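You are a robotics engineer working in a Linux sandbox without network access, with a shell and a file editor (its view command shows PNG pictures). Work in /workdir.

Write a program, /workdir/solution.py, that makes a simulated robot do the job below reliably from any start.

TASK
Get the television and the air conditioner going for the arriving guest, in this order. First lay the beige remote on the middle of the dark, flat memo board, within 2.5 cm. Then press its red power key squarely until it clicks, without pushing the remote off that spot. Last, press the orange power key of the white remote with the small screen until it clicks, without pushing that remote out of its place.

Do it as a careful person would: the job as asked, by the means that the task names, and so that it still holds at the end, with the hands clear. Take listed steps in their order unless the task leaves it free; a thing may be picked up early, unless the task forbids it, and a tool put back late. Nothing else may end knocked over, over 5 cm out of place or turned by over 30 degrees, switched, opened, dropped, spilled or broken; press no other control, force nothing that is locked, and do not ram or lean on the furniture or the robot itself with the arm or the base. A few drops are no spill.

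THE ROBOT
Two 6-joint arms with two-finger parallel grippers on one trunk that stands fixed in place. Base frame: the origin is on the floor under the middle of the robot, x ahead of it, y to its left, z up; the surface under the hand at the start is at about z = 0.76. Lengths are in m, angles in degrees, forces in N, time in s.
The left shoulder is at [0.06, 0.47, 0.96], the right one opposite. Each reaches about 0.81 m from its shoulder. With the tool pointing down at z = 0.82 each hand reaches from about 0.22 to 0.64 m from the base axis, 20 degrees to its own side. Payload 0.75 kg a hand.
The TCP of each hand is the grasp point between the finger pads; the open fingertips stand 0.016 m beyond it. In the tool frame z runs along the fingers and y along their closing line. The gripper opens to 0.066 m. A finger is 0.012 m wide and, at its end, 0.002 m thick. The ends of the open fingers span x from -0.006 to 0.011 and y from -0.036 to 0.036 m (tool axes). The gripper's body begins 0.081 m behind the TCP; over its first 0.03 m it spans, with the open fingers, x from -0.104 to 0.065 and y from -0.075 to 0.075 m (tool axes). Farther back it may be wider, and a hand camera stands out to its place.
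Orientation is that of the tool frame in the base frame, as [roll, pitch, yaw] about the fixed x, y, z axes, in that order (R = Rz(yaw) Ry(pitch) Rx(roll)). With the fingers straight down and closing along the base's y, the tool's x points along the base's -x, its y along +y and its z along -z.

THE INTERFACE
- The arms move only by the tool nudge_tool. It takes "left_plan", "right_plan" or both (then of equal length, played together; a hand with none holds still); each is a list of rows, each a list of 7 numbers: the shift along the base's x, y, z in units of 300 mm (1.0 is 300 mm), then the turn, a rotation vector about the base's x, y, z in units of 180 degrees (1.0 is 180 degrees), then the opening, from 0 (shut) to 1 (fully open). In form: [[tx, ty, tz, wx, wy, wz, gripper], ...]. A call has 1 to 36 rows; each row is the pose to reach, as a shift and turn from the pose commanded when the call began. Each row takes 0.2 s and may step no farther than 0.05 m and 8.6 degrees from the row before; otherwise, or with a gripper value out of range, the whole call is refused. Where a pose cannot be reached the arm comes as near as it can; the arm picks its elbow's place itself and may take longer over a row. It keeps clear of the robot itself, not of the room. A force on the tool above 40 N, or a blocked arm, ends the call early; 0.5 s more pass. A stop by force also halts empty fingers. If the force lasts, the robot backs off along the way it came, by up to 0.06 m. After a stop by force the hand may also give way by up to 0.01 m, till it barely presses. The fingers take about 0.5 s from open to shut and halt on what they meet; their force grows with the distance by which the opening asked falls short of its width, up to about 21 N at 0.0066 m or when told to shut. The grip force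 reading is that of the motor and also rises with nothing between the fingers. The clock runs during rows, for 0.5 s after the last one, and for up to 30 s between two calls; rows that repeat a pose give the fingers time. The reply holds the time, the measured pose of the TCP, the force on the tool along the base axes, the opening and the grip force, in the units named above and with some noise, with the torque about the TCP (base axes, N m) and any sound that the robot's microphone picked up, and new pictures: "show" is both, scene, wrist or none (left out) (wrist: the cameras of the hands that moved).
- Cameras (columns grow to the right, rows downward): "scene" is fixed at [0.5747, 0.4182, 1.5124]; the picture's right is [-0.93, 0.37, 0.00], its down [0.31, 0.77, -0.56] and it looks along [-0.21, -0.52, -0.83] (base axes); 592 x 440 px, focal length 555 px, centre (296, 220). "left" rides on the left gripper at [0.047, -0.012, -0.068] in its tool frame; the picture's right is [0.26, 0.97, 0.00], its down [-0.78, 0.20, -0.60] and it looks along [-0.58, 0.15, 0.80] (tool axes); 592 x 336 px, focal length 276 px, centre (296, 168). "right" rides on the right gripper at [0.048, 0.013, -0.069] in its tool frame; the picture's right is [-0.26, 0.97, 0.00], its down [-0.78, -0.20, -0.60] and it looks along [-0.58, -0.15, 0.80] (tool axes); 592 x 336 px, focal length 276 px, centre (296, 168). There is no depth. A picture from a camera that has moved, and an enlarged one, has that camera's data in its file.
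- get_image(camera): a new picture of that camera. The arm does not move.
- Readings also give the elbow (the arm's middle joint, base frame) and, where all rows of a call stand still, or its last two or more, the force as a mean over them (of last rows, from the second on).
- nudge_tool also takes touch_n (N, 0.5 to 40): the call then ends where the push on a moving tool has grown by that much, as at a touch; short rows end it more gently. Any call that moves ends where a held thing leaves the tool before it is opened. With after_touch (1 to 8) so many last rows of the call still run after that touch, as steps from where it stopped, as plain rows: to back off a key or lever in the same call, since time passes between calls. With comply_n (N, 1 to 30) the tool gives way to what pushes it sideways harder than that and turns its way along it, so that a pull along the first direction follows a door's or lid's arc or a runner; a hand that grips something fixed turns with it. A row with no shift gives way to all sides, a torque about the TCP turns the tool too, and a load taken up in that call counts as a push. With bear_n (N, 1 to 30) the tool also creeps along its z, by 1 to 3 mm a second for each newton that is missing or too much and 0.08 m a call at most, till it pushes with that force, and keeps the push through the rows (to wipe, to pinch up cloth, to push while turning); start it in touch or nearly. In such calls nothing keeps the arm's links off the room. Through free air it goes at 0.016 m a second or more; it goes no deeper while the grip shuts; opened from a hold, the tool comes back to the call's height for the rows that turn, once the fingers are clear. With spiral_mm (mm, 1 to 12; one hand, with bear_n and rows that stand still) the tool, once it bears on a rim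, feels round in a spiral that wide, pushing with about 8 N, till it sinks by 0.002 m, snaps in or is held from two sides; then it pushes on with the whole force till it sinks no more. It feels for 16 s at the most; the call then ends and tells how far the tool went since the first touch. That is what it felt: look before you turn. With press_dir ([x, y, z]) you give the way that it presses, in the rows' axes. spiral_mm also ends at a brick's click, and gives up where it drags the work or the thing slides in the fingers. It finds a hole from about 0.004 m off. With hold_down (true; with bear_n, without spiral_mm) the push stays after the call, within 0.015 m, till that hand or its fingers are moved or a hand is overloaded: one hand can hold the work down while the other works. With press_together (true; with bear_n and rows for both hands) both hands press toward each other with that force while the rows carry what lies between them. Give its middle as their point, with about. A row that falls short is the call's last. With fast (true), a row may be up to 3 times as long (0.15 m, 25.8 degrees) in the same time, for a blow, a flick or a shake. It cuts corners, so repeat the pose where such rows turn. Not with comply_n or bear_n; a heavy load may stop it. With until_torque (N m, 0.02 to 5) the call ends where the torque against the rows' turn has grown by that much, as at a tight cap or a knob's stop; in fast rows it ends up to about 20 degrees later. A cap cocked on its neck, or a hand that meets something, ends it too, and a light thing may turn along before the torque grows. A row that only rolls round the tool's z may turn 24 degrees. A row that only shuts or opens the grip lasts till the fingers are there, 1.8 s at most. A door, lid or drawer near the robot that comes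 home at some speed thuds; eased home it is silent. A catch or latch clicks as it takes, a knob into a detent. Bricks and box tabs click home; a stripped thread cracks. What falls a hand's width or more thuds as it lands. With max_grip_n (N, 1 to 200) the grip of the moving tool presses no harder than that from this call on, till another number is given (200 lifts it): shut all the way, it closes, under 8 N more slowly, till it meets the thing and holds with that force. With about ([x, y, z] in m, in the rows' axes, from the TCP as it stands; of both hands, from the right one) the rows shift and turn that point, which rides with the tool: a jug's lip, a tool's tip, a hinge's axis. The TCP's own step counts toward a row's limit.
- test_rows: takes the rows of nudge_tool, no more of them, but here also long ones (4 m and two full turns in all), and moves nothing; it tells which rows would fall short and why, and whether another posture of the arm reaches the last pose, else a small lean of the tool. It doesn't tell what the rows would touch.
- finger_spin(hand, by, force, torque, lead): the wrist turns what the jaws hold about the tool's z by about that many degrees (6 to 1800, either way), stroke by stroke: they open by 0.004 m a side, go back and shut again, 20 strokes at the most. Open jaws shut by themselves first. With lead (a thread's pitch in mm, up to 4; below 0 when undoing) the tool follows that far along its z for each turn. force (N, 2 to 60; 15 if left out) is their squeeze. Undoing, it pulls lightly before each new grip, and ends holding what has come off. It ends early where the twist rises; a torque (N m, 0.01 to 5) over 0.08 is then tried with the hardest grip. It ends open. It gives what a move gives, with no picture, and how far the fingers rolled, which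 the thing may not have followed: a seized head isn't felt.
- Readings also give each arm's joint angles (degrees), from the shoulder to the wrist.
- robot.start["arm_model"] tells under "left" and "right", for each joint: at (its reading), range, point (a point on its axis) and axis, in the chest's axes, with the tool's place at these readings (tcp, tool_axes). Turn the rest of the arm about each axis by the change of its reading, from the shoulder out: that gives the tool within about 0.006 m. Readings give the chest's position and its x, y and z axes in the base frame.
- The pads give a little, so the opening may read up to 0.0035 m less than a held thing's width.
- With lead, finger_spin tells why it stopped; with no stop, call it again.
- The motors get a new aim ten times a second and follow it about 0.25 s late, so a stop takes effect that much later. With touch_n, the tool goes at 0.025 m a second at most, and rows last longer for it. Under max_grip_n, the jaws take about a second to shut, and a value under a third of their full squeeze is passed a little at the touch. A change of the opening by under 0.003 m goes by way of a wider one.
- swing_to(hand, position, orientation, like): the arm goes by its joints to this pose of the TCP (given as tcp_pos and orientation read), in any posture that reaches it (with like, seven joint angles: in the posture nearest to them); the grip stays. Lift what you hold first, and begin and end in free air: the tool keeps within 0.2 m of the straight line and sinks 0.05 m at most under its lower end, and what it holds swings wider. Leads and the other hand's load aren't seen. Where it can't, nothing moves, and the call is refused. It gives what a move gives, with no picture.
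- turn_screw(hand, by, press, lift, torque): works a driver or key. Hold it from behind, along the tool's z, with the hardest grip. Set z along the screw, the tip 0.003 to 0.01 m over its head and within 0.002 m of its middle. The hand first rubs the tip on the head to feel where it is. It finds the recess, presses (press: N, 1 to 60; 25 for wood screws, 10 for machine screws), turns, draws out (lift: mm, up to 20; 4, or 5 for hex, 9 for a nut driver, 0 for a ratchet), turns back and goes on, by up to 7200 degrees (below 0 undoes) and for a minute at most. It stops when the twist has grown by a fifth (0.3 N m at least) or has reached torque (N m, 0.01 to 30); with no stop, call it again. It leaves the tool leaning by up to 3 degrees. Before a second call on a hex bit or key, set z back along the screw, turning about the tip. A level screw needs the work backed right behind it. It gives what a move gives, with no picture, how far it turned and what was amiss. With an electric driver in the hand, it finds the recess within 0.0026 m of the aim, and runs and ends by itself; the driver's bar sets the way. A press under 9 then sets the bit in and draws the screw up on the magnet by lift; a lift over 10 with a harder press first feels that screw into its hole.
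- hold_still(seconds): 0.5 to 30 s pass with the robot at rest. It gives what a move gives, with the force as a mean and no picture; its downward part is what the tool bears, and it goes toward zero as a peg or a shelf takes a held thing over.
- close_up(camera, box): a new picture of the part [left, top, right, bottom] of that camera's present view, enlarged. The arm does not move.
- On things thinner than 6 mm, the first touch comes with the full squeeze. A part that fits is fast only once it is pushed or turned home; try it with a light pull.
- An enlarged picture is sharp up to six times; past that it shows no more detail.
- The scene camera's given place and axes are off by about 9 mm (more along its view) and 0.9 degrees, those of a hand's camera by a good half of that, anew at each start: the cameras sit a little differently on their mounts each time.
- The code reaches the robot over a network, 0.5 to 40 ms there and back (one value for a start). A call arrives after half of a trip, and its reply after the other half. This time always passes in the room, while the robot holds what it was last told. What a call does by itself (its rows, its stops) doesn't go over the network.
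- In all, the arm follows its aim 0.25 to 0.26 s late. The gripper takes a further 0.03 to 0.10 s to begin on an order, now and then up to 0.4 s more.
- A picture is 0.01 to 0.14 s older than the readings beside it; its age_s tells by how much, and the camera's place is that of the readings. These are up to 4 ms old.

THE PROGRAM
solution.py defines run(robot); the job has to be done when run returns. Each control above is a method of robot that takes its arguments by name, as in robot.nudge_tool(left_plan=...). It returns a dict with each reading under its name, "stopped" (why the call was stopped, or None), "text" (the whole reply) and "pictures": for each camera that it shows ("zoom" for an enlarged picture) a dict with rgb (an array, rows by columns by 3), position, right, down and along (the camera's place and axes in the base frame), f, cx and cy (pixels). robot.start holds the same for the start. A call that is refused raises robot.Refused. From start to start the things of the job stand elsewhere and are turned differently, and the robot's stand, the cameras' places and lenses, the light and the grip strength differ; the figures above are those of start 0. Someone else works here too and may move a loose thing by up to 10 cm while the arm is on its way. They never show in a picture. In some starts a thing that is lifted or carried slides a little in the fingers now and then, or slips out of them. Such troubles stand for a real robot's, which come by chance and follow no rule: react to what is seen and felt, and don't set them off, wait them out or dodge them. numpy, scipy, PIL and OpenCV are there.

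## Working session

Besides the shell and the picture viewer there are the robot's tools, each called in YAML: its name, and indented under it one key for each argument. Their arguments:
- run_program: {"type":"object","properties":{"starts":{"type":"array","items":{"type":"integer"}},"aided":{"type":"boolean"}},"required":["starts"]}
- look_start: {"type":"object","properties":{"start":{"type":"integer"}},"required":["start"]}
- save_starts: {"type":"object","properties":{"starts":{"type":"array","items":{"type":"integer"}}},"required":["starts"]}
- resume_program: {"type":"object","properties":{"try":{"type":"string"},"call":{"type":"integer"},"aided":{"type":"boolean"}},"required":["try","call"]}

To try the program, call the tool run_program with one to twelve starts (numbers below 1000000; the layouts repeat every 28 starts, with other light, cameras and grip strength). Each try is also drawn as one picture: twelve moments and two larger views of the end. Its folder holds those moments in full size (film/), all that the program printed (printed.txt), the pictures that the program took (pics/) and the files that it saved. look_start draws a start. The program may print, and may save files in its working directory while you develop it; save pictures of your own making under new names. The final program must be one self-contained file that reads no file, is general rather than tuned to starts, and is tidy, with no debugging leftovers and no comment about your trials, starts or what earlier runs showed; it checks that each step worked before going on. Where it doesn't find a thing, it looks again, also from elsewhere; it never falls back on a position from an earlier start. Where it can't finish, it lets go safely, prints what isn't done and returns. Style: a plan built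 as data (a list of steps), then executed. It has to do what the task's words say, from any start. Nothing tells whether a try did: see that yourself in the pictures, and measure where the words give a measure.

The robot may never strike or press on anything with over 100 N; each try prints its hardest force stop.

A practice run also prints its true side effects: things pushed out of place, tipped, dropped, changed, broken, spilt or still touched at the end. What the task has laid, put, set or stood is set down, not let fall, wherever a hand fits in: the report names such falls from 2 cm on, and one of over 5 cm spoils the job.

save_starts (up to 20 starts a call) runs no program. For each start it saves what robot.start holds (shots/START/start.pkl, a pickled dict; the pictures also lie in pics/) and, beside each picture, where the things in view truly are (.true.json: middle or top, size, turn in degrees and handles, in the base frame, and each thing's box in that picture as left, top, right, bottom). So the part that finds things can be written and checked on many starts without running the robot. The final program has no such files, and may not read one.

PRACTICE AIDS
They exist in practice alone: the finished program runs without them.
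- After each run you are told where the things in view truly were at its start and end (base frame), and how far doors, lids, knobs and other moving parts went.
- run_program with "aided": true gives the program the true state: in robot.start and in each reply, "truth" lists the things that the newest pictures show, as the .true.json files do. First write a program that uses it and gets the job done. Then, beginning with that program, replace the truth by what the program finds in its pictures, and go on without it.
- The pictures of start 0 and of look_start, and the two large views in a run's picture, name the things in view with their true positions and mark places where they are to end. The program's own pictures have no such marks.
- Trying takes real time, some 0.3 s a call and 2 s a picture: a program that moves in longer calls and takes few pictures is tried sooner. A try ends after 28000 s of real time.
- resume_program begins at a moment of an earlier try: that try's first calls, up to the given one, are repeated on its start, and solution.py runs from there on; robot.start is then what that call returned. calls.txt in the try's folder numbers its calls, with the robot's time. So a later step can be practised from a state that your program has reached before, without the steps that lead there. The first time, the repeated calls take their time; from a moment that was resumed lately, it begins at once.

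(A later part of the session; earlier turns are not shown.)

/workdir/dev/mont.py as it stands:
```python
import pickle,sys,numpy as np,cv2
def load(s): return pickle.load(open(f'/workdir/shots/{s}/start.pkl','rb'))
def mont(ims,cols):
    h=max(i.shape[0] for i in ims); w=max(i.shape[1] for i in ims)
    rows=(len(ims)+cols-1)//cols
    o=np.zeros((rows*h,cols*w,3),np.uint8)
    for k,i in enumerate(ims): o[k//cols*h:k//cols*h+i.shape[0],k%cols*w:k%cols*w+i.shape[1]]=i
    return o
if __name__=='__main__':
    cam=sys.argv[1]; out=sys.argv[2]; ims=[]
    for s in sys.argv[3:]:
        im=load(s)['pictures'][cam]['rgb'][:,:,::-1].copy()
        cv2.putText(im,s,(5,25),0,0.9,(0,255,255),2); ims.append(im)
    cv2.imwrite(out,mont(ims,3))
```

```bash
cd /workdir; cat > dev/kin.py <<'E'
import numpy as np
from scipy.spatial.transform import Rotation as Rot
J=[0,1,3,4,5,6]
class Kin:
    def __init__(s,start,hand):
        m=start['arm_model'][hand]; c=np.array(start['chest position'])
        s.at=np.radians(np.array(m['at'])[J]); s.pt=np.array(m['point'])[J]+np.array([0,0,0.96]); s.ax=np.array(m['axis'])[J]
        s.ax/=np.linalg.norm(s.ax,axis=1)[:,None]
        s.tcp=np.array(m['tcp'])+[0,0,0.96]; s.R=Rot.from_matrix(np.array(m['tool_axes']).T).as_matrix()
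    def fk(s,q):
        R=np.eye(3);t=np.zeros(3);A=[];P=[]
        for i in range(6):
            A.append(R@s.ax[i]);P.append(R@s.pt[i]+t)
            r=Rot.from_rotvec(s.ax[i]*(q[i]-s.at[i])).as_matrix()
            t=R@(s.pt[i]-r@s.pt[i])+t;R=R@r
        p=R@s.tcp+t;A=np.array(A);P=np.array(P)
        return p,R@s.R,np.vstack([np.cross(A,p-P).T,A.T])
    def ik(s,p,R,q):
        q=np.array(q,float)
        for _ in range(30):
            p0,R0,Jm=s.fk(q); e=np.r_[p-p0,Rot.from_matrix(R@R0.T).as_rotvec()]
            if np.abs(e).max()<1e-7:break
            q=q+np.linalg.solve(Jm.T@Jm+1e-8*np.eye(6),Jm.T@e)
        return q
def pose(r,h): return np.array(r[h+'_tcp_pos']),Rot.from_euler('xyz',r[h+'_orientation'],degrees=True).as_matrix()
def qof(r,h): return np.radians(np.array(r[h+'_joint angles'])[J])
E
cat > dev/fr.py <<'E'
import pickle,sys
from kin import *
np.set_printoptions(precision=2,suppress=True,linewidth=200)
L=pickle.load(open('runs/005_start6/log.pkl','rb')); st=L[0][2]
h='right'; K=Kin(st,h)
pc,Rc=pose(st,h); qc=qof(st,h)
for n,a,r in L[1:]:
    if n!='nudge_tool' or h+'_plan' not in a: continue
    row=np.array(a[h+'_plan'][-1]); pc=pc+row[:3]*0.3; Rc=Rot.from_rotvec(row[3:6]*np.pi).as_matrix()@Rc
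    qc=K.ik(pc,Rc,qc); p,R=pose(r,h); q=qof(r,h); pf,Rf,Jm=K.fk(q)
    q2=K.ik(p,R,q)
    tau=Jm.T@np.r_[r[h+'_wrist_force'],r[h+'_wrist_torque']]
    print('d',row[:3]*300,'p',p*1000,'q',np.degrees(q2),'qc-q',np.degrees(qc-q2),'tau',tau)
print((pf-p)*1000)
E
python3 dev/fr.py | awk 'NR<=42 || NR%3==0' | sed 's/  */ /g'
```

```text
d [162.3 80.8 -61.3] p [ 519.5 -130.8 907.4] q [36.43 51.24 37.64 0.03 91.16 36.18] qc-q [-0.22 1.19 -2.4 -0. 1.2 -0.02] tau [0.18 3.2 6.23 0.09 5.37 0.02]
d [ 3.5 -0.2 0.6] p [ 524. -130.1 907.7] q [36.24 52.92 34.37 -0.03 92.67 36.19] qc-q [-0.26 0.84 -1.79 0.06 1.03 -0.05] tau [-0.08 3.59 6.56 0.06 5.77 0. ]
d [ 19. -0.9 -59.7] p [ 540.7 -136.7 824.8] q [36.68 52.36 51.81 -6.06 70.25 38.39] qc-q [ 0.14 -1.8 -1.05 -0.18 0.63 0.23] tau [ 0.29 -0.88 -6.41 -0.1 -5.74 -0.04]
d [ 2.3 5.7 23.2] p [ 542.9 -131.5 844.3] q [37.1 50.6 51.57 -6.49 70.33 38.86] qc-q [ 0.14 -1.95 -1.41 -0.06 0.79 0.11] tau [-0.16 3.63 1.54 0.17 -0.34 0.03]
d [-19.9 0.5 -36.3] p [ 523.9 -130.7 814. ] q [ 40.6 43.93 72.46 -17.04 49.04 49.79] qc-q [ 0.19 -1.96 -0.36 -0.29 0.21 0.45] tau [ 0.54 0.45 -5.06 -0.2 -3.71 0.03]
d [-0.9 -0.3 -6. ] p [ 523.2 -130.8 811.3] q [ 40.67 43.85 73.3 -17.51 47.93 50.62] qc-q [ 0.17 -1.28 -1.17 0.02 1.16 0.2 ] tau [ 0.29 1.13 -2.38 -0.15 -2.26 -0.03]
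d [69.8 -0.2 16.7] p [ 591.1 -127.9 843.4] q [ 37.38 50.74 54.82 -18.13 54.4 45.61] qc-q [-0.14 1.14 -2.73 0.04 1.34 -0.4 ] tau [-1.12 1.57 5.5 0.34 4.43 0.07]
d [ 1.9 -3.1 -15.4] p [ 594.2 -130.2 828.1] q [ 37.09 52.84 53.62 -18.37 54.3 45.28] qc-q [-0.16 0.99 -2.53 0.21 1.56 -0.5 ] tau [-0.54 1.75 5.69 0.4 4.35 0. ]
d [0 0 0] p [ 595.2 -129.7 828.4] q [ 37.03 53.11 53. -18.1 54.61 44.97] qc-q [-0.09 0.72 -1.91 -0.06 1.25 -0.19] tau [-0.82 1.58 5.53 0.26 4.25 -0. ]
d [0. 0. 0.] p [ 595.4 -129.7 828.4] q [ 37.03 53.18 52.87 -18.12 54.7 45.05] qc-q [-0.09 0.65 -1.78 -0.04 1.16 -0.28] tau [-0.76 0.77 4.36 0.15 3.58 -0.02]
d [0. 0. 0.] p [ 595.6 -129.7 828.4] q [ 36.98 53.16 52.9 -18.02 54.6 44.96] qc-q [-0.05 0.67 -1.81 -0.14 1.26 -0.19] tau [-1.25 1.33 4.7 0.07 3.66 -0.04]
d [0 0 0] p [ 595.6 -129.8 828.2] q [ 36.98 53.16 52.94 -18.03 54.56 44.97] qc-q [-0.04 0.67 -1.85 -0.13 1.3 -0.2 ] tau [-0.1 1.29 4.37 0.3 3.33 -0.07]
d [0. 0. 1.5] p [ 595.2 -130.2 828.1] q [ 36.98 53.13 52.99 -18.03 54.69 44.98] qc-q [-0.04 0.58 -1.98 -0.09 1.36 -0.28] tau [-1.22 2.85 6.15 0.22 4.31 -0.03]
d [0. 0. 1.5] p [ 595.5 -130.1 829.3] q [ 36.97 53.12 52.77 -17.98 54.9 44.88] qc-q [-0.03 0.49 -1.84 -0.1 1.32 -0.25] tau [-0.57 0.91 4.03 0.17 3.17 -0.02]
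d [0. 0. 1.5] p [ 595.3 -130.3 829.1] q [ 36.96 53.15 52.73 -17.93 55.03 44.76] qc-q [-0.02 0.35 -1.87 -0.11 1.38 -0.2 ] tau [-0.33 1.15 3.27 0.19 2.36 0.03]
d [0. 0. 1.5] p [ 595.3 -130.6 830. ] q [ 36.93 53.2 52.38 -17.78 55.5 44.56] qc-q [ 0.01 0.18 -1.61 -0.23 1.09 -0.07] tau [-0.55 2.26 5.32 0.35 3.78 -0.01]
d [0. 0. 1.5] p [ 595.1 -130.8 829.9] q [ 36.93 53.25 52.28 -17.77 55.7 44.55] qc-q [ 0. 0.03 -1.6 -0.19 1.08 -0.13] tau [-0.78 2.45 4.2 0.1 2.71 -0.06]
d [0. 0. 1.5] p [ 595.1 -130.9 830. ] q [ 36.92 53.22 52.31 -17.77 55.69 44.54] qc-q [ 0.01 -0.05 -1.72 -0.16 1.27 -0.19] tau [ 0.19 1.33 2.28 0.2 1.36 -0.02]
d [0. 0. 1.5] p [ 594.3 -131.3 829.7] q [ 36.95 53.21 52.33 -17.74 55.94 44.46] qc-q [-0.01 -0.15 -1.83 -0.14 1.2 -0.18] tau [-0.22 1.67 2.57 0.14 1.5 -0.03]
d [0. 0. 1.5] p [ 593.9 -131.6 830. ] q [ 36.94 53.15 52.38 -17.7 56.07 44.34] qc-q [-0.01 -0.18 -1.97 -0.14 1.26 -0.14] tau [-0.57 3.76 5.07 0.33 2.94 0. ]
d [ 0. 0. -1.5] p [ 594.5 -131.6 830.9] q [ 36.91 53.12 52.29 -17.7 56.07 44.37] qc-q [ 0.03 -0.05 -1.78 -0.18 1.08 -0.09] tau [-0.6 3.3 5.26 0.36 3.41 0.03]
d [ 0. 0. -1.5] p [ 594.6 -131.6 831.1] q [ 36.9 53.12 52.23 -17.69 56.11 44.34] qc-q [ 0.03 0.05 -1.64 -0.23 0.85 0. ] tau [-0.04 0.93 2.02 0.16 1.6 0.01]
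d [ 0. 0. -1.5] p [ 595. -131.2 831.3] q [ 36.9 53.15 52.18 -17.68 56. 44.33] qc-q [ 0.03 0.13 -1.49 -0.28 0.77 0.09] tau [-0.33 0.45 1.69 0.06 1.55 -0.01]
d [ 0. 0. -1.5] p [ 596. -130.3 831.6] q [ 36.9 53.26 51.95 -17.65 55.82 44.28] qc-q [ 0.04 0.13 -1.18 -0.35 0.77 0.21] tau [ 0.31 -1.95 -2.18 -0.12 -1.03 -0.01]
d [ 0. 0. -1.5] p [ 596.2 -130.1 831.5] q [ 36.89 53.23 52.06 -17.66 55.6 44.3 ] qc-q [ 0.04 0.27 -1.21 -0.38 0.8 0.26] tau [ 0.36 -2.24 -2.28 -0.1 -1. 0.03]
d [ 0. 0. -1.5] p [ 596.3 -129.8 831.4] q [ 36.91 53.22 52.14 -17.72 55.44 44.46] qc-q [ 0.02 0.39 -1.2 -0.36 0.79 0.17] tau [-0.2 -2.3 -1.68 -0.14 -0.39 0.04]
d [ 0. 0. -1.5] p [ 596.3 -129.8 831.3] q [ 36.91 53.22 52.14 -17.72 55.43 44.46] qc-q [ 0.02 0.49 -1.13 -0.4 0.62 0.24] tau [-0.2 -0.79 1.17 0.08 1.6 0.02]
d [ 0. 0. -1.5] p [ 597.3 -129.2 831.6] q [ 36.89 53.31 51.97 -17.73 55.25 44.52] qc-q [ 0.04 0.51 -0.88 -0.43 0.62 0.25] tau [ 0.34 -3.06 -2.28 -0.14 -0.64 0.05]
d [ 0. 0. -1.5] p [ 597.1 -129.4 830.4] q [ 36.89 53.33 52.18 -17.78 55.03 44.6 ] qc-q [ 0.05 0.61 -1.01 -0.42 0.65 0.25] tau [-0.78 -1.95 0.12 -0.15 1.11 0.05]
d [ 0. 0. -1.5] p [ 597.2 -129.4 829.2] q [ 36.87 53.33 52.45 -17.83 54.63 44.68] qc-q [ 0.06 0.73 -1.21 -0.41 0.88 0.24] tau [ 0.09 -3.29 -2.73 -0.22 -0.94 0.05]
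d [ 0. 0. -1.5] p [ 596.9 -129.5 827.2] q [ 36.89 53.51 52.45 -17.88 54.6 44.77] qc-q [ 0.04 0.66 -1.14 -0.4 0.73 0.21] tau [-0.47 -1.73 0.57 -0.07 1.43 -0.01]
d [ 0. 0. -1.5] p [ 597.5 -129.1 826.9] q [ 36.88 53.62 52.33 -17.87 54.47 44.75] qc-q [ 0.06 0.67 -0.95 -0.45 0.69 0.3 ] tau [-0.17 -3.1 -1.89 -0.23 -0.26 0. ]
d [ 0. 0. -1.5] p [ 597.6 -129.2 825.6] q [ 36.89 53.67 52.52 -18.01 54.17 44.9 ] qc-q [ 0.05 0.74 -1.08 -0.35 0.81 0.23] tau [-0.09 -3.34 -2.63 -0.27 -0.82 0.04]
d [ 0. 0. -1.5] p [ 597.5 -129.4 824.6] q [ 36.88 53.7 52.67 -18.05 54. 44.95] qc-q [ 0.06 0.83 -1.16 -0.35 0.81 0.24] tau [-0.13 -3.56 -2.6 -0.23 -0.71 0.04]
d [0. 0. 1.5] p [ 597.4 -129.5 824.1] q [ 36.87 53.7 52.76 -18.07 53.91 44.99] qc-q [ 0.06 0.71 -1.32 -0.29 1.07 0.14] tau [ 0.38 -2.6 -1.79 -0.06 -0.54 0.03]
d [0. 0. 1.5] p [ 597.1 -129.6 823.7] q [ 36.86 53.7 52.8 -17.99 53.93 44.95] qc-q [ 0.07 0.58 -1.42 -0.33 1.22 0.11] tau [-0.46 -2.11 -1.66 -0.24 -0.7 0.05]
d [0. 0. 1.5] p [ 596.9 -129.9 823.4] q [ 36.88 53.69 52.88 -18.1 53.94 45.04] qc-q [ 0.06 0.48 -1.57 -0.18 1.39 -0.06] tau [ 0.51 -1.58 -1.76 -0.11 -1.13 -0.06]
d [0. 0. 1.5] p [ 596.3 -130.6 822.9] q [ 36.88 53.72 52.88 -18.1 54.21 45.05] qc-q [ 0.06 0.34 -1.64 -0.14 1.3 -0.13] tau [-1.13 0.48 1.87 -0.13 1.42 -0.02]
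d [0. 0. 1.5] p [ 595.9 -131. 822.7] q [ 36.88 53.78 52.73 -18.04 54.54 44.9 ] qc-q [ 0.06 0.16 -1.56 -0.16 1.15 -0.06] tau [-0.77 1.73 3.12 0.03 1.99 -0.04]
d [0. 0. 1.5] p [ 595.3 -131.3 822.7] q [ 36.88 53.77 52.68 -17.95 54.8 44.83] qc-q [ 0.06 0.05 -1.59 -0.21 1.06 -0.06] tau [-0.7 3.32 5.47 0.36 3.45 0.03]
d [1.5 0. 0. ] p [ 596.8 -130.2 825.5] q [ 36.86 53.83 52.08 -17.82 55.04 44.6 ] qc-q [-0.01 0.34 -1.65 -0.24 1.11 -0.05] tau [-1.26 2.6 5.83 0.23 4.16 0.01]
d [1.5 0. 0. ] p [ 598.2 -129.6 828.5] q [ 36.83 53.74 51.75 -17.84 55.11 44.58] qc-q [-0.08 0.78 -2. -0.12 1.33 -0.25] tau [-1.39 2.15 5.96 0.13 4.52 -0.03]
d [1.5 0. 0. ] p [ 602.5 -129.7 829. ] q [ 36.58 54.7 49.77 -17.58 56.04 43.86] qc-q [-0.1 0.9 -2.14 -0.07 1.3 -0.21] tau [-1.6 1.86 5.69 0.07 4.49 -0.01]
d [1.5 0. 0. ] p [ 607.6 -129.5 829. ] q [ 36.3 55.97 47.28 -17.24 57.13 43.1 ] qc-q [-0.08 0.78 -1.91 -0.11 1.2 -0.14] tau [-1.21 2.19 5.99 0.18 4.78 0.01]
d [-1.5 0. 0. ] p [ 603.9 -132.3 820.4] q [ 36.26 55.9 48.9 -17.26 56.38 43.38] qc-q [ 0.23 -0.3 -1.28 -0.39 0.96 0.27] tau [ 0.77 -2.59 -4.05 -0.15 -2.62 0.03]
d [-1.5 0. 0. ] p [ 597.3 -133.7 810.1] q [ 36.53 55.78 50.97 -17.54 55.55 44.08] qc-q [ 0.22 -1.26 -1.22 -0.42 0.89 0.25] tau [ 0.98 -1.25 -5.09 -0.12 -4.09 0.04]
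d [-1.5 0. 0. ] p [ 592. -134.8 803.4] q [ 36.79 55.45 52.84 -17.92 54.68 44.82] qc-q [ 0.24 -1.96 -1.1 -0.34 0.91 0.17] tau [ 1.33 -1. -6.42 -0.17 -5.33 0.02]
d [-1.5 0. 0. ] p [ 587.8 -134.5 803.8] q [ 37.1 54.64 54.38 -18.27 54.15 45.49] qc-q [ 0.2 -2.12 -0.73 -0.3 0.64 0.17] tau [ 1.12 -0.9 -5.94 -0.18 -4.8 0.05]
d [1.5 0. 0. ] p [ 584.7 -134.4 804.3] q [ 37.27 53.92 55.7 -18.38 53.56 45.87] qc-q [ 0.13 -1.72 -1.43 -0.29 0.97 0.02] tau [ 0.15 1.4 -1.99 -0.11 -2.22 -0. ]
d [1.5 0. 0. ] p [ 589.3 -132.1 812.4] q [ 37.2 53.92 54.27 -18.3 54.13 45.4 ] qc-q [-0.08 -0.75 -1.88 -0.07 1.19 -0.18] tau [ 0.36 3.72 4.03 0.5 1.89 -0.01]
d [0. 1.5 0. ] p [ 594.9 -129.8 822.7] q [ 37.01 53.91 52.42 -17.93 54.93 44.82] qc-q [ 0.04 0.17 -1.83 -0.22 1.2 -0.01] tau [-0.85 2.75 5.42 0.24 3.68 -0.05]
d [0. 1.5 0. ] p [ 597.2 -127.1 829.1] q [ 37.14 53.97 51.17 -18. 55.62 44.95] qc-q [ 0.28 0.9 -2.13 -0.12 1.34 -0.02] tau [-1.49 2.2 6.08 0.09 4.62 -0.06]
d [0. 1.5 0. ] p [ 597.6 -121.9 828.6] q [ 37.55 55.05 49.16 -18.01 56.67 44.99] qc-q [ 0.23 0.66 -1.75 -0.09 1.16 0.04] tau [-1.56 2.27 6.13 0.12 4.77 -0.05]
d [ 0. -1.5 0. ] p [ 596.9 -121.1 826.1] q [ 37.62 55.35 49. -17.9 56.71 44.85] qc-q [ 0.04 0.07 -1.04 -0.2 0.82 0.14] tau [ 1.21 -3.02 -3.61 -0.17 -2.03 -0.07]
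d [ 0. -1.5 0. ] p [ 594.4 -125.9 817.5] q [ 37.37 55.2 50.83 -17.96 55.72 45. ] qc-q [-0.07 -0.59 -1.27 -0.18 0.96 -0.1 ] tau [ 1.55 -1.82 -4.16 -0.02 -2.99 0.03]
d [ 0. -1.5 0. ] p [ 593.1 -131.4 810.3] q [ 36.99 55.15 52.19 -17.9 55.04 44.86] qc-q [-0.06 -1.32 -1.1 -0.26 0.83 -0.08] tau [ 1.35 -0.71 -4.88 -0.08 -4.07 0.02]
d [ 0. -1.5 0. ] p [ 592. -136.3 803.8] q [ 36.66 55.07 53.56 -17.95 54.19 44.8 ] qc-q [-0.09 -1.99 -1.01 -0.23 0.89 -0.17] tau [ 1.84 -0.97 -6.17 -0.04 -5.06 0.06]
d [ 0. -1.5 0. ] p [ 592.1 -140.4 803.7] q [ 36.33 54.57 54.54 -17.95 53.77 44.62] qc-q [-0.13 -2.21 -0.58 -0.24 0.54 -0.13] tau [ 2.68 -0.32 -5.73 0.19 -4.92 0.06]
d [0. 1.5 0. ] p [ 592.9 -140.3 806.5] q [ 36.29 54.42 54.3 -17.88 54.02 44.54] qc-q [ 0.28 -1.34 -1.75 -0.3 1.06 0.1 ] tau [-1.21 4.16 3.46 0.11 1.29 -0.02]
d [0. 1.5 0. ] p [ 594.7 -134.3 814.8] q [ 36.66 54.36 52.94 -17.86 54.63 44.52] qc-q [ 0.27 -0.53 -1.85 -0.3 1.24 0.25] tau [-1.62 3.29 4.19 0.02 2.35 -0.02]
[ 0.02 0.08 -0.35]
```

```bash
cd /workdir; ls runs/005_start6/pics | grep png | tr '\n' ' ' | cut -c1-1500; cat > dev/rect.py <<'E'
import pickle,numpy as np,cv2
from mont import mont
L=pickle.load(open('runs/005_start6/log.pkl','rb'))
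T={t['name']:t for t in L[0][2]['truth']}
Z=[r['pictures']['zoom'] for n,a,r in L if n=='close_up']
def rect(p,c,yaw,z,s=8):
    U,V=np.meshgrid((np.arange(210*s)-105*s)/s/1e3,-(np.arange(80*s)-40*s)/s/1e3)
    a=np.radians(yaw); P=np.stack([c[0]+U*np.cos(a)-V*np.sin(a),c[1]+U*np.sin(a)+V*np.cos(a),U*0+z],-1)
    d=P-p['position']
    u=p['cx']+p['f']*(d@p['right'])/(d@p['along']); v=p['cy']+p['f']*(d@p['down'])/(d@p['along'])
    return cv2.remap(p['rgb'][:,:,::-1].copy(),u.astype(np.float32),v.astype(np.float32),cv2.INTER_CUBIC)
a=rect(Z[0],T['TV remote']['centre'],0,0.777); b=rect(Z[1],T['air conditioner remote']['centre'],8,0.779)
cv2.imwrite('dev/m1.png',mont([a,b],1))
E
python3 dev/rect.py
```

```text
000_left.png 000_right.png 000_scene.png 001_zoom.png 002_zoom.png 003_zoom.png 004_zoom.png 006_right.png 007_zoom.png 009_right.png 010_zoom.png 013_right.png 014_zoom.png 016_right.png 017_zoom.png 018_right.png 019_zoom.png 020_right.png 022_zoom.png 023_right.png 024_zoom.png 025_right.png 026_zoom.png 027_zoom.png 029_right.png 032_right.png 034_right.png 036_right.png 038_right.png 041_right.png 043_right.png 045_right.png 048_right.png 050_right.png 052_right.png 054_right.png 057_right.png 059_right.png 061_right.png 064_right.png 066_right.png 068_right.png 070_right.png 073_right.png 075_right.png 077_right.png 080_right.png 082_right.png 084_right.png 086_right.png 089_right.png 091_right.png 093_right.png 096_right.png 098_right.png 100_right.png 102_right.png 105_right.png 107_right.png 109_right.png 112_right.png 114_right.png 116_right.png 118_right.png 121_right.png 123_right.png 128_left.png 129_zoom.png 132_left.png 133_zoom.png 135_left.png 136_zoom.png 138_left.png 139_zoom.png 140_left.png 142_zoom.png 143_left.png 144_zoom.png 145_left.png 146_zoom.png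 147_left.png 148_zoom.png 149_zoom.png 
```

View /workdir/dev/m1.png

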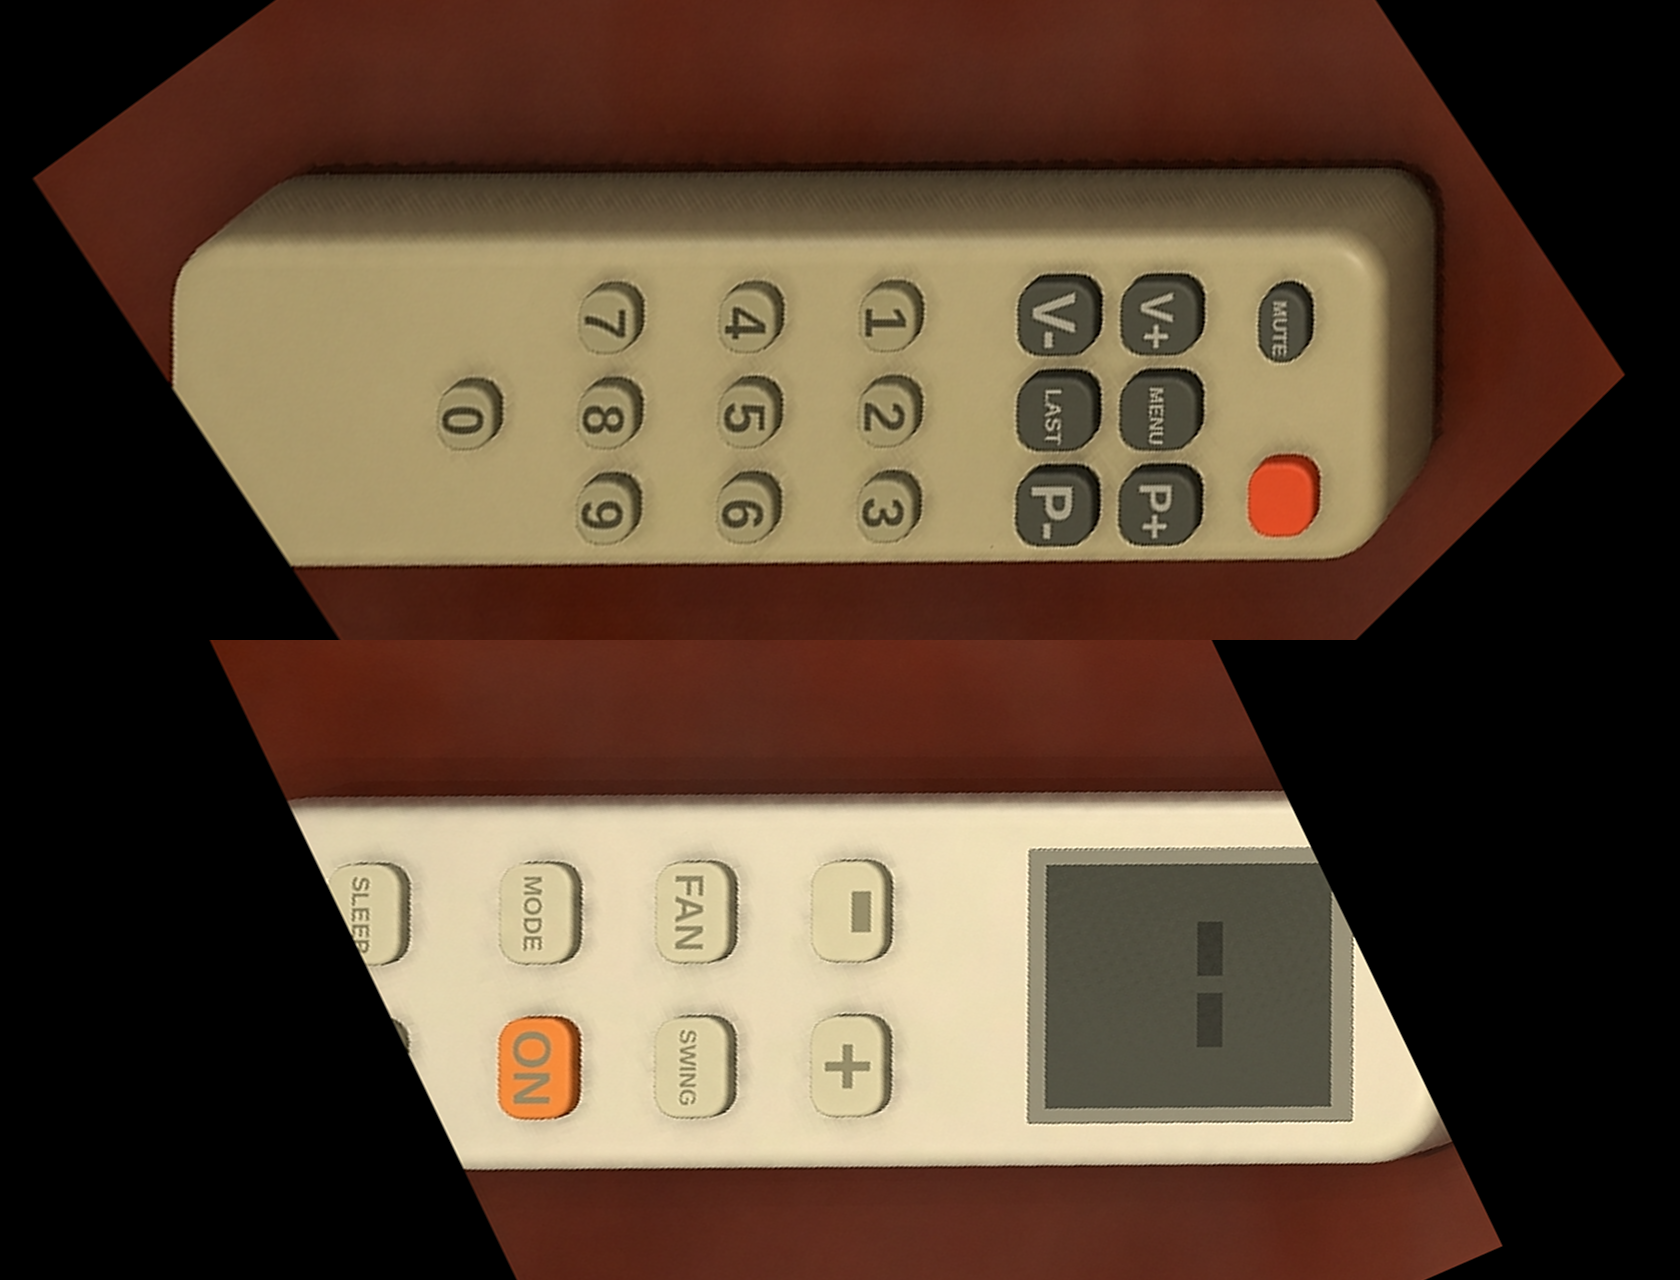

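```bash
cd /workdir; P=runs/005_start6/pics; python3 - <<'E'
import cv2,sys,numpy as np
sys.path.insert(0,'dev')
from mont import mont
P='runs/005_start6/pics/'
ims=[(255*(cv2.imread(P+f+'.png')/255)**0.6).astype(np.uint8) for f in '019_zoom 022_zoom 027_zoom 142_zoom 146_zoom 149_zoom 013_right 025_right 135_left'.split()]
cv2.imwrite('dev/m1.png',mont(ims,3))
E
```

```text
(no output)
```

View /workdir/dev/m1.png

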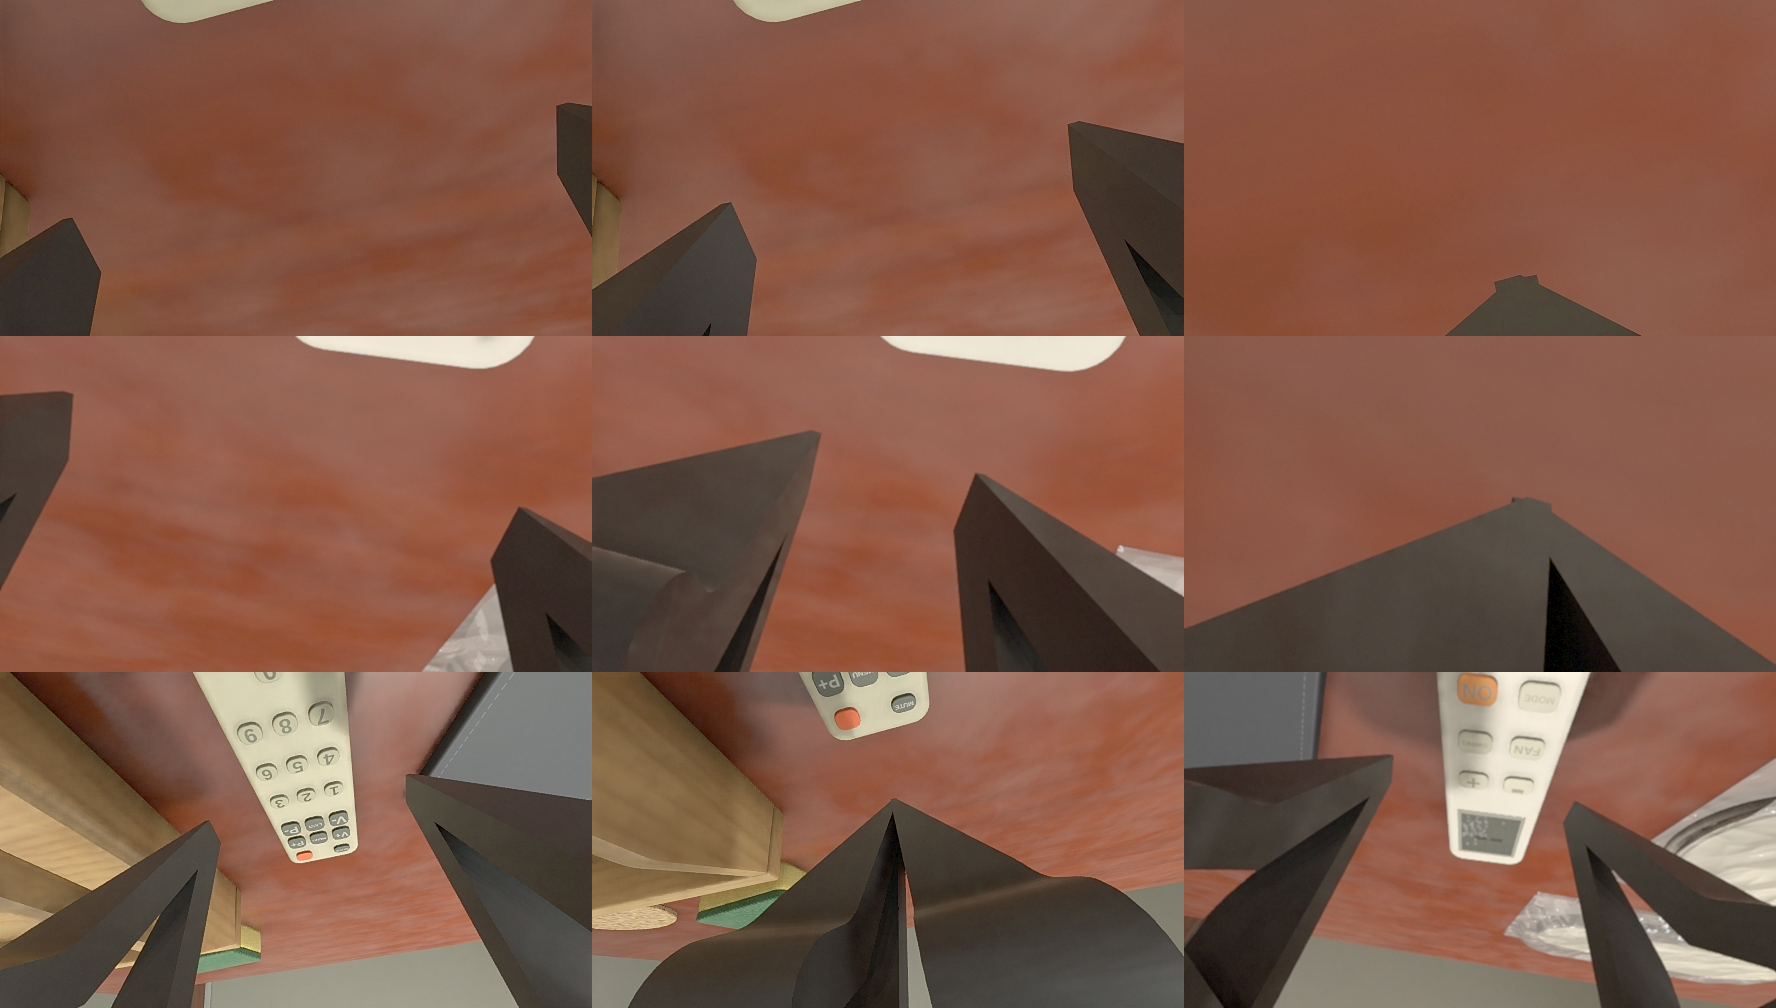

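```bash
cd /workdir; cat > dev/tip.py <<'E'
import pickle,numpy as np,cv2
from kin import pose
np.set_printoptions(precision=2,suppress=True,linewidth=200)
L=pickle.load(open('runs/005_start6/log.pkl','rb'))
last=None
for n,a,r in L[1:]:
    if n=='nudge_tool': last=r
    if n=='close_up' and a['box']==[180,60,420,196]:
        h=a['camera']; p=r['pictures']['zoom']; w=last[h+'_gripper_width']
        t,R=pose(last,h); C=R.T@np.array([p['right'],p['down'],p['along']]).T; c=R.T@(p['position']-t)
        im=cv2.GaussianBlur(p['rgb'].astype(np.float32),(0,0),0.8)
        m=(im[...,0]<0.55*np.median(im[40:100,200:400,0])).astype(np.uint8)
        cs,_=cv2.findContours(m,cv2.RETR_EXTERNAL,cv2.CHAIN_APPROX_NONE)
        print(h,w,'cam',c*1000,p['f'])
        for k in cs:
            if cv2.contourArea(k)<2000: continue
            P=cv2.approxPolyDP(k,1.3,True)[:,0].astype(float)
            d=np.c_[(P[:,0]+.5-p['cx'])/p['f'],(P[:,1]+.5-p['cy'])/p['f'],np.ones(len(P))]@C.T
            X=c+d*((0.016-c[2])/d[:,2])[:,None]
            print('   ',' '.join('(%.1f,%.1f)'%(x*1000,y*1000) for (x,y,z),q in zip(X,P) ))
E
python3 dev/tip.py
```

```text
right 0.0658 cam [ 48.04  11.44 -69.32] 680.4
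    (3.4,-33.1) (3.5,-34.7) (-0.3,-46.9) (-15.0,-54.9) (-18.8,-40.4) (-7.0,-33.1)
    (3.2,38.2) (3.1,37.1) (-7.1,36.8) (-19.3,41.5) (2.0,41.4)
right 0.0459 cam [ 48.06  11.31 -69.33] 680.4
    (3.1,-22.5) (3.4,-23.1) (3.2,-24.4) (-6.1,-50.0) (-15.1,-54.9) (-21.7,-29.8) (-6.8,-22.5)
    (3.2,26.5) (2.4,26.3) (-7.5,26.3) (-38.7,34.6) (-40.6,41.7) (-3.8,41.5) (3.0,28.4)
right 0.0228 cam [ 48.15  11.44 -69.35] 680.4
    (3.2,-10.3) (3.4,-11.6) (-11.1,-44.2) (-13.0,-48.8) (-12.8,-49.7) (-13.7,-50.4) (-15.4,-53.9) (-25.1,-16.8) (-7.3,-10.4)
    (3.3,14.2) (-7.2,14.0) (-34.1,17.4) (-40.5,41.6) (-13.7,41.5) (3.4,15.6)
right 0.0 cam [ 47.88  11.54 -69.44] 680.4
    (-19.8,-38.3) (-40.9,41.7) (-34.9,41.7) (2.0,3.4) (2.9,2.9) (3.1,1.0) (2.5,0.8)
left 0.066 cam [ 47.75 -12.33 -69.  ] 680.4
    (11.0,31.5) (2.3,31.4) (1.2,31.9) (-12.5,41.5) (-17.6,44.7) (-14.2,57.5) (8.5,44.4) (11.2,32.6)
    (11.4,-30.8) (11.5,-31.5) (11.0,-33.5) (8.9,-39.5) (-21.8,-39.0) (2.1,-30.6)
left 0.046 cam [ 47.79 -12.33 -68.91] 680.4
    (11.2,22.0) (2.3,22.0) (-20.2,34.4) (-14.1,57.3) (5.1,46.3) (11.0,24.2)
    (11.5,-21.5) (11.4,-22.8) (4.7,-39.4) (-39.6,-38.8) (-37.3,-30.2) (1.4,-21.4) (10.5,-21.3)
left 0.0232 cam [ 47.7  -12.61 -68.96] 680.4
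    (11.0,11.1) (2.2,11.0) (-23.7,22.0) (-14.3,57.3) (-0.4,49.3) (11.1,12.5)
    (11.2,-11.0) (11.3,-12.0) (-3.1,-39.5) (-39.8,-38.9) (-33.1,-13.5) (1.6,-10.7) (10.9,-10.7)
left 0.0 cam [ 47.7  -12.61 -68.96] 680.4
    (-9.5,54.6) (10.0,3.1) (11.2,0.5) (10.9,-0.7) (10.2,-1.2) (-8.6,-26.2) (-11.4,-29.5) (-12.7,-30.4) (-12.2,-39.3) (-39.8,-38.9) (-14.3,57.4)
```

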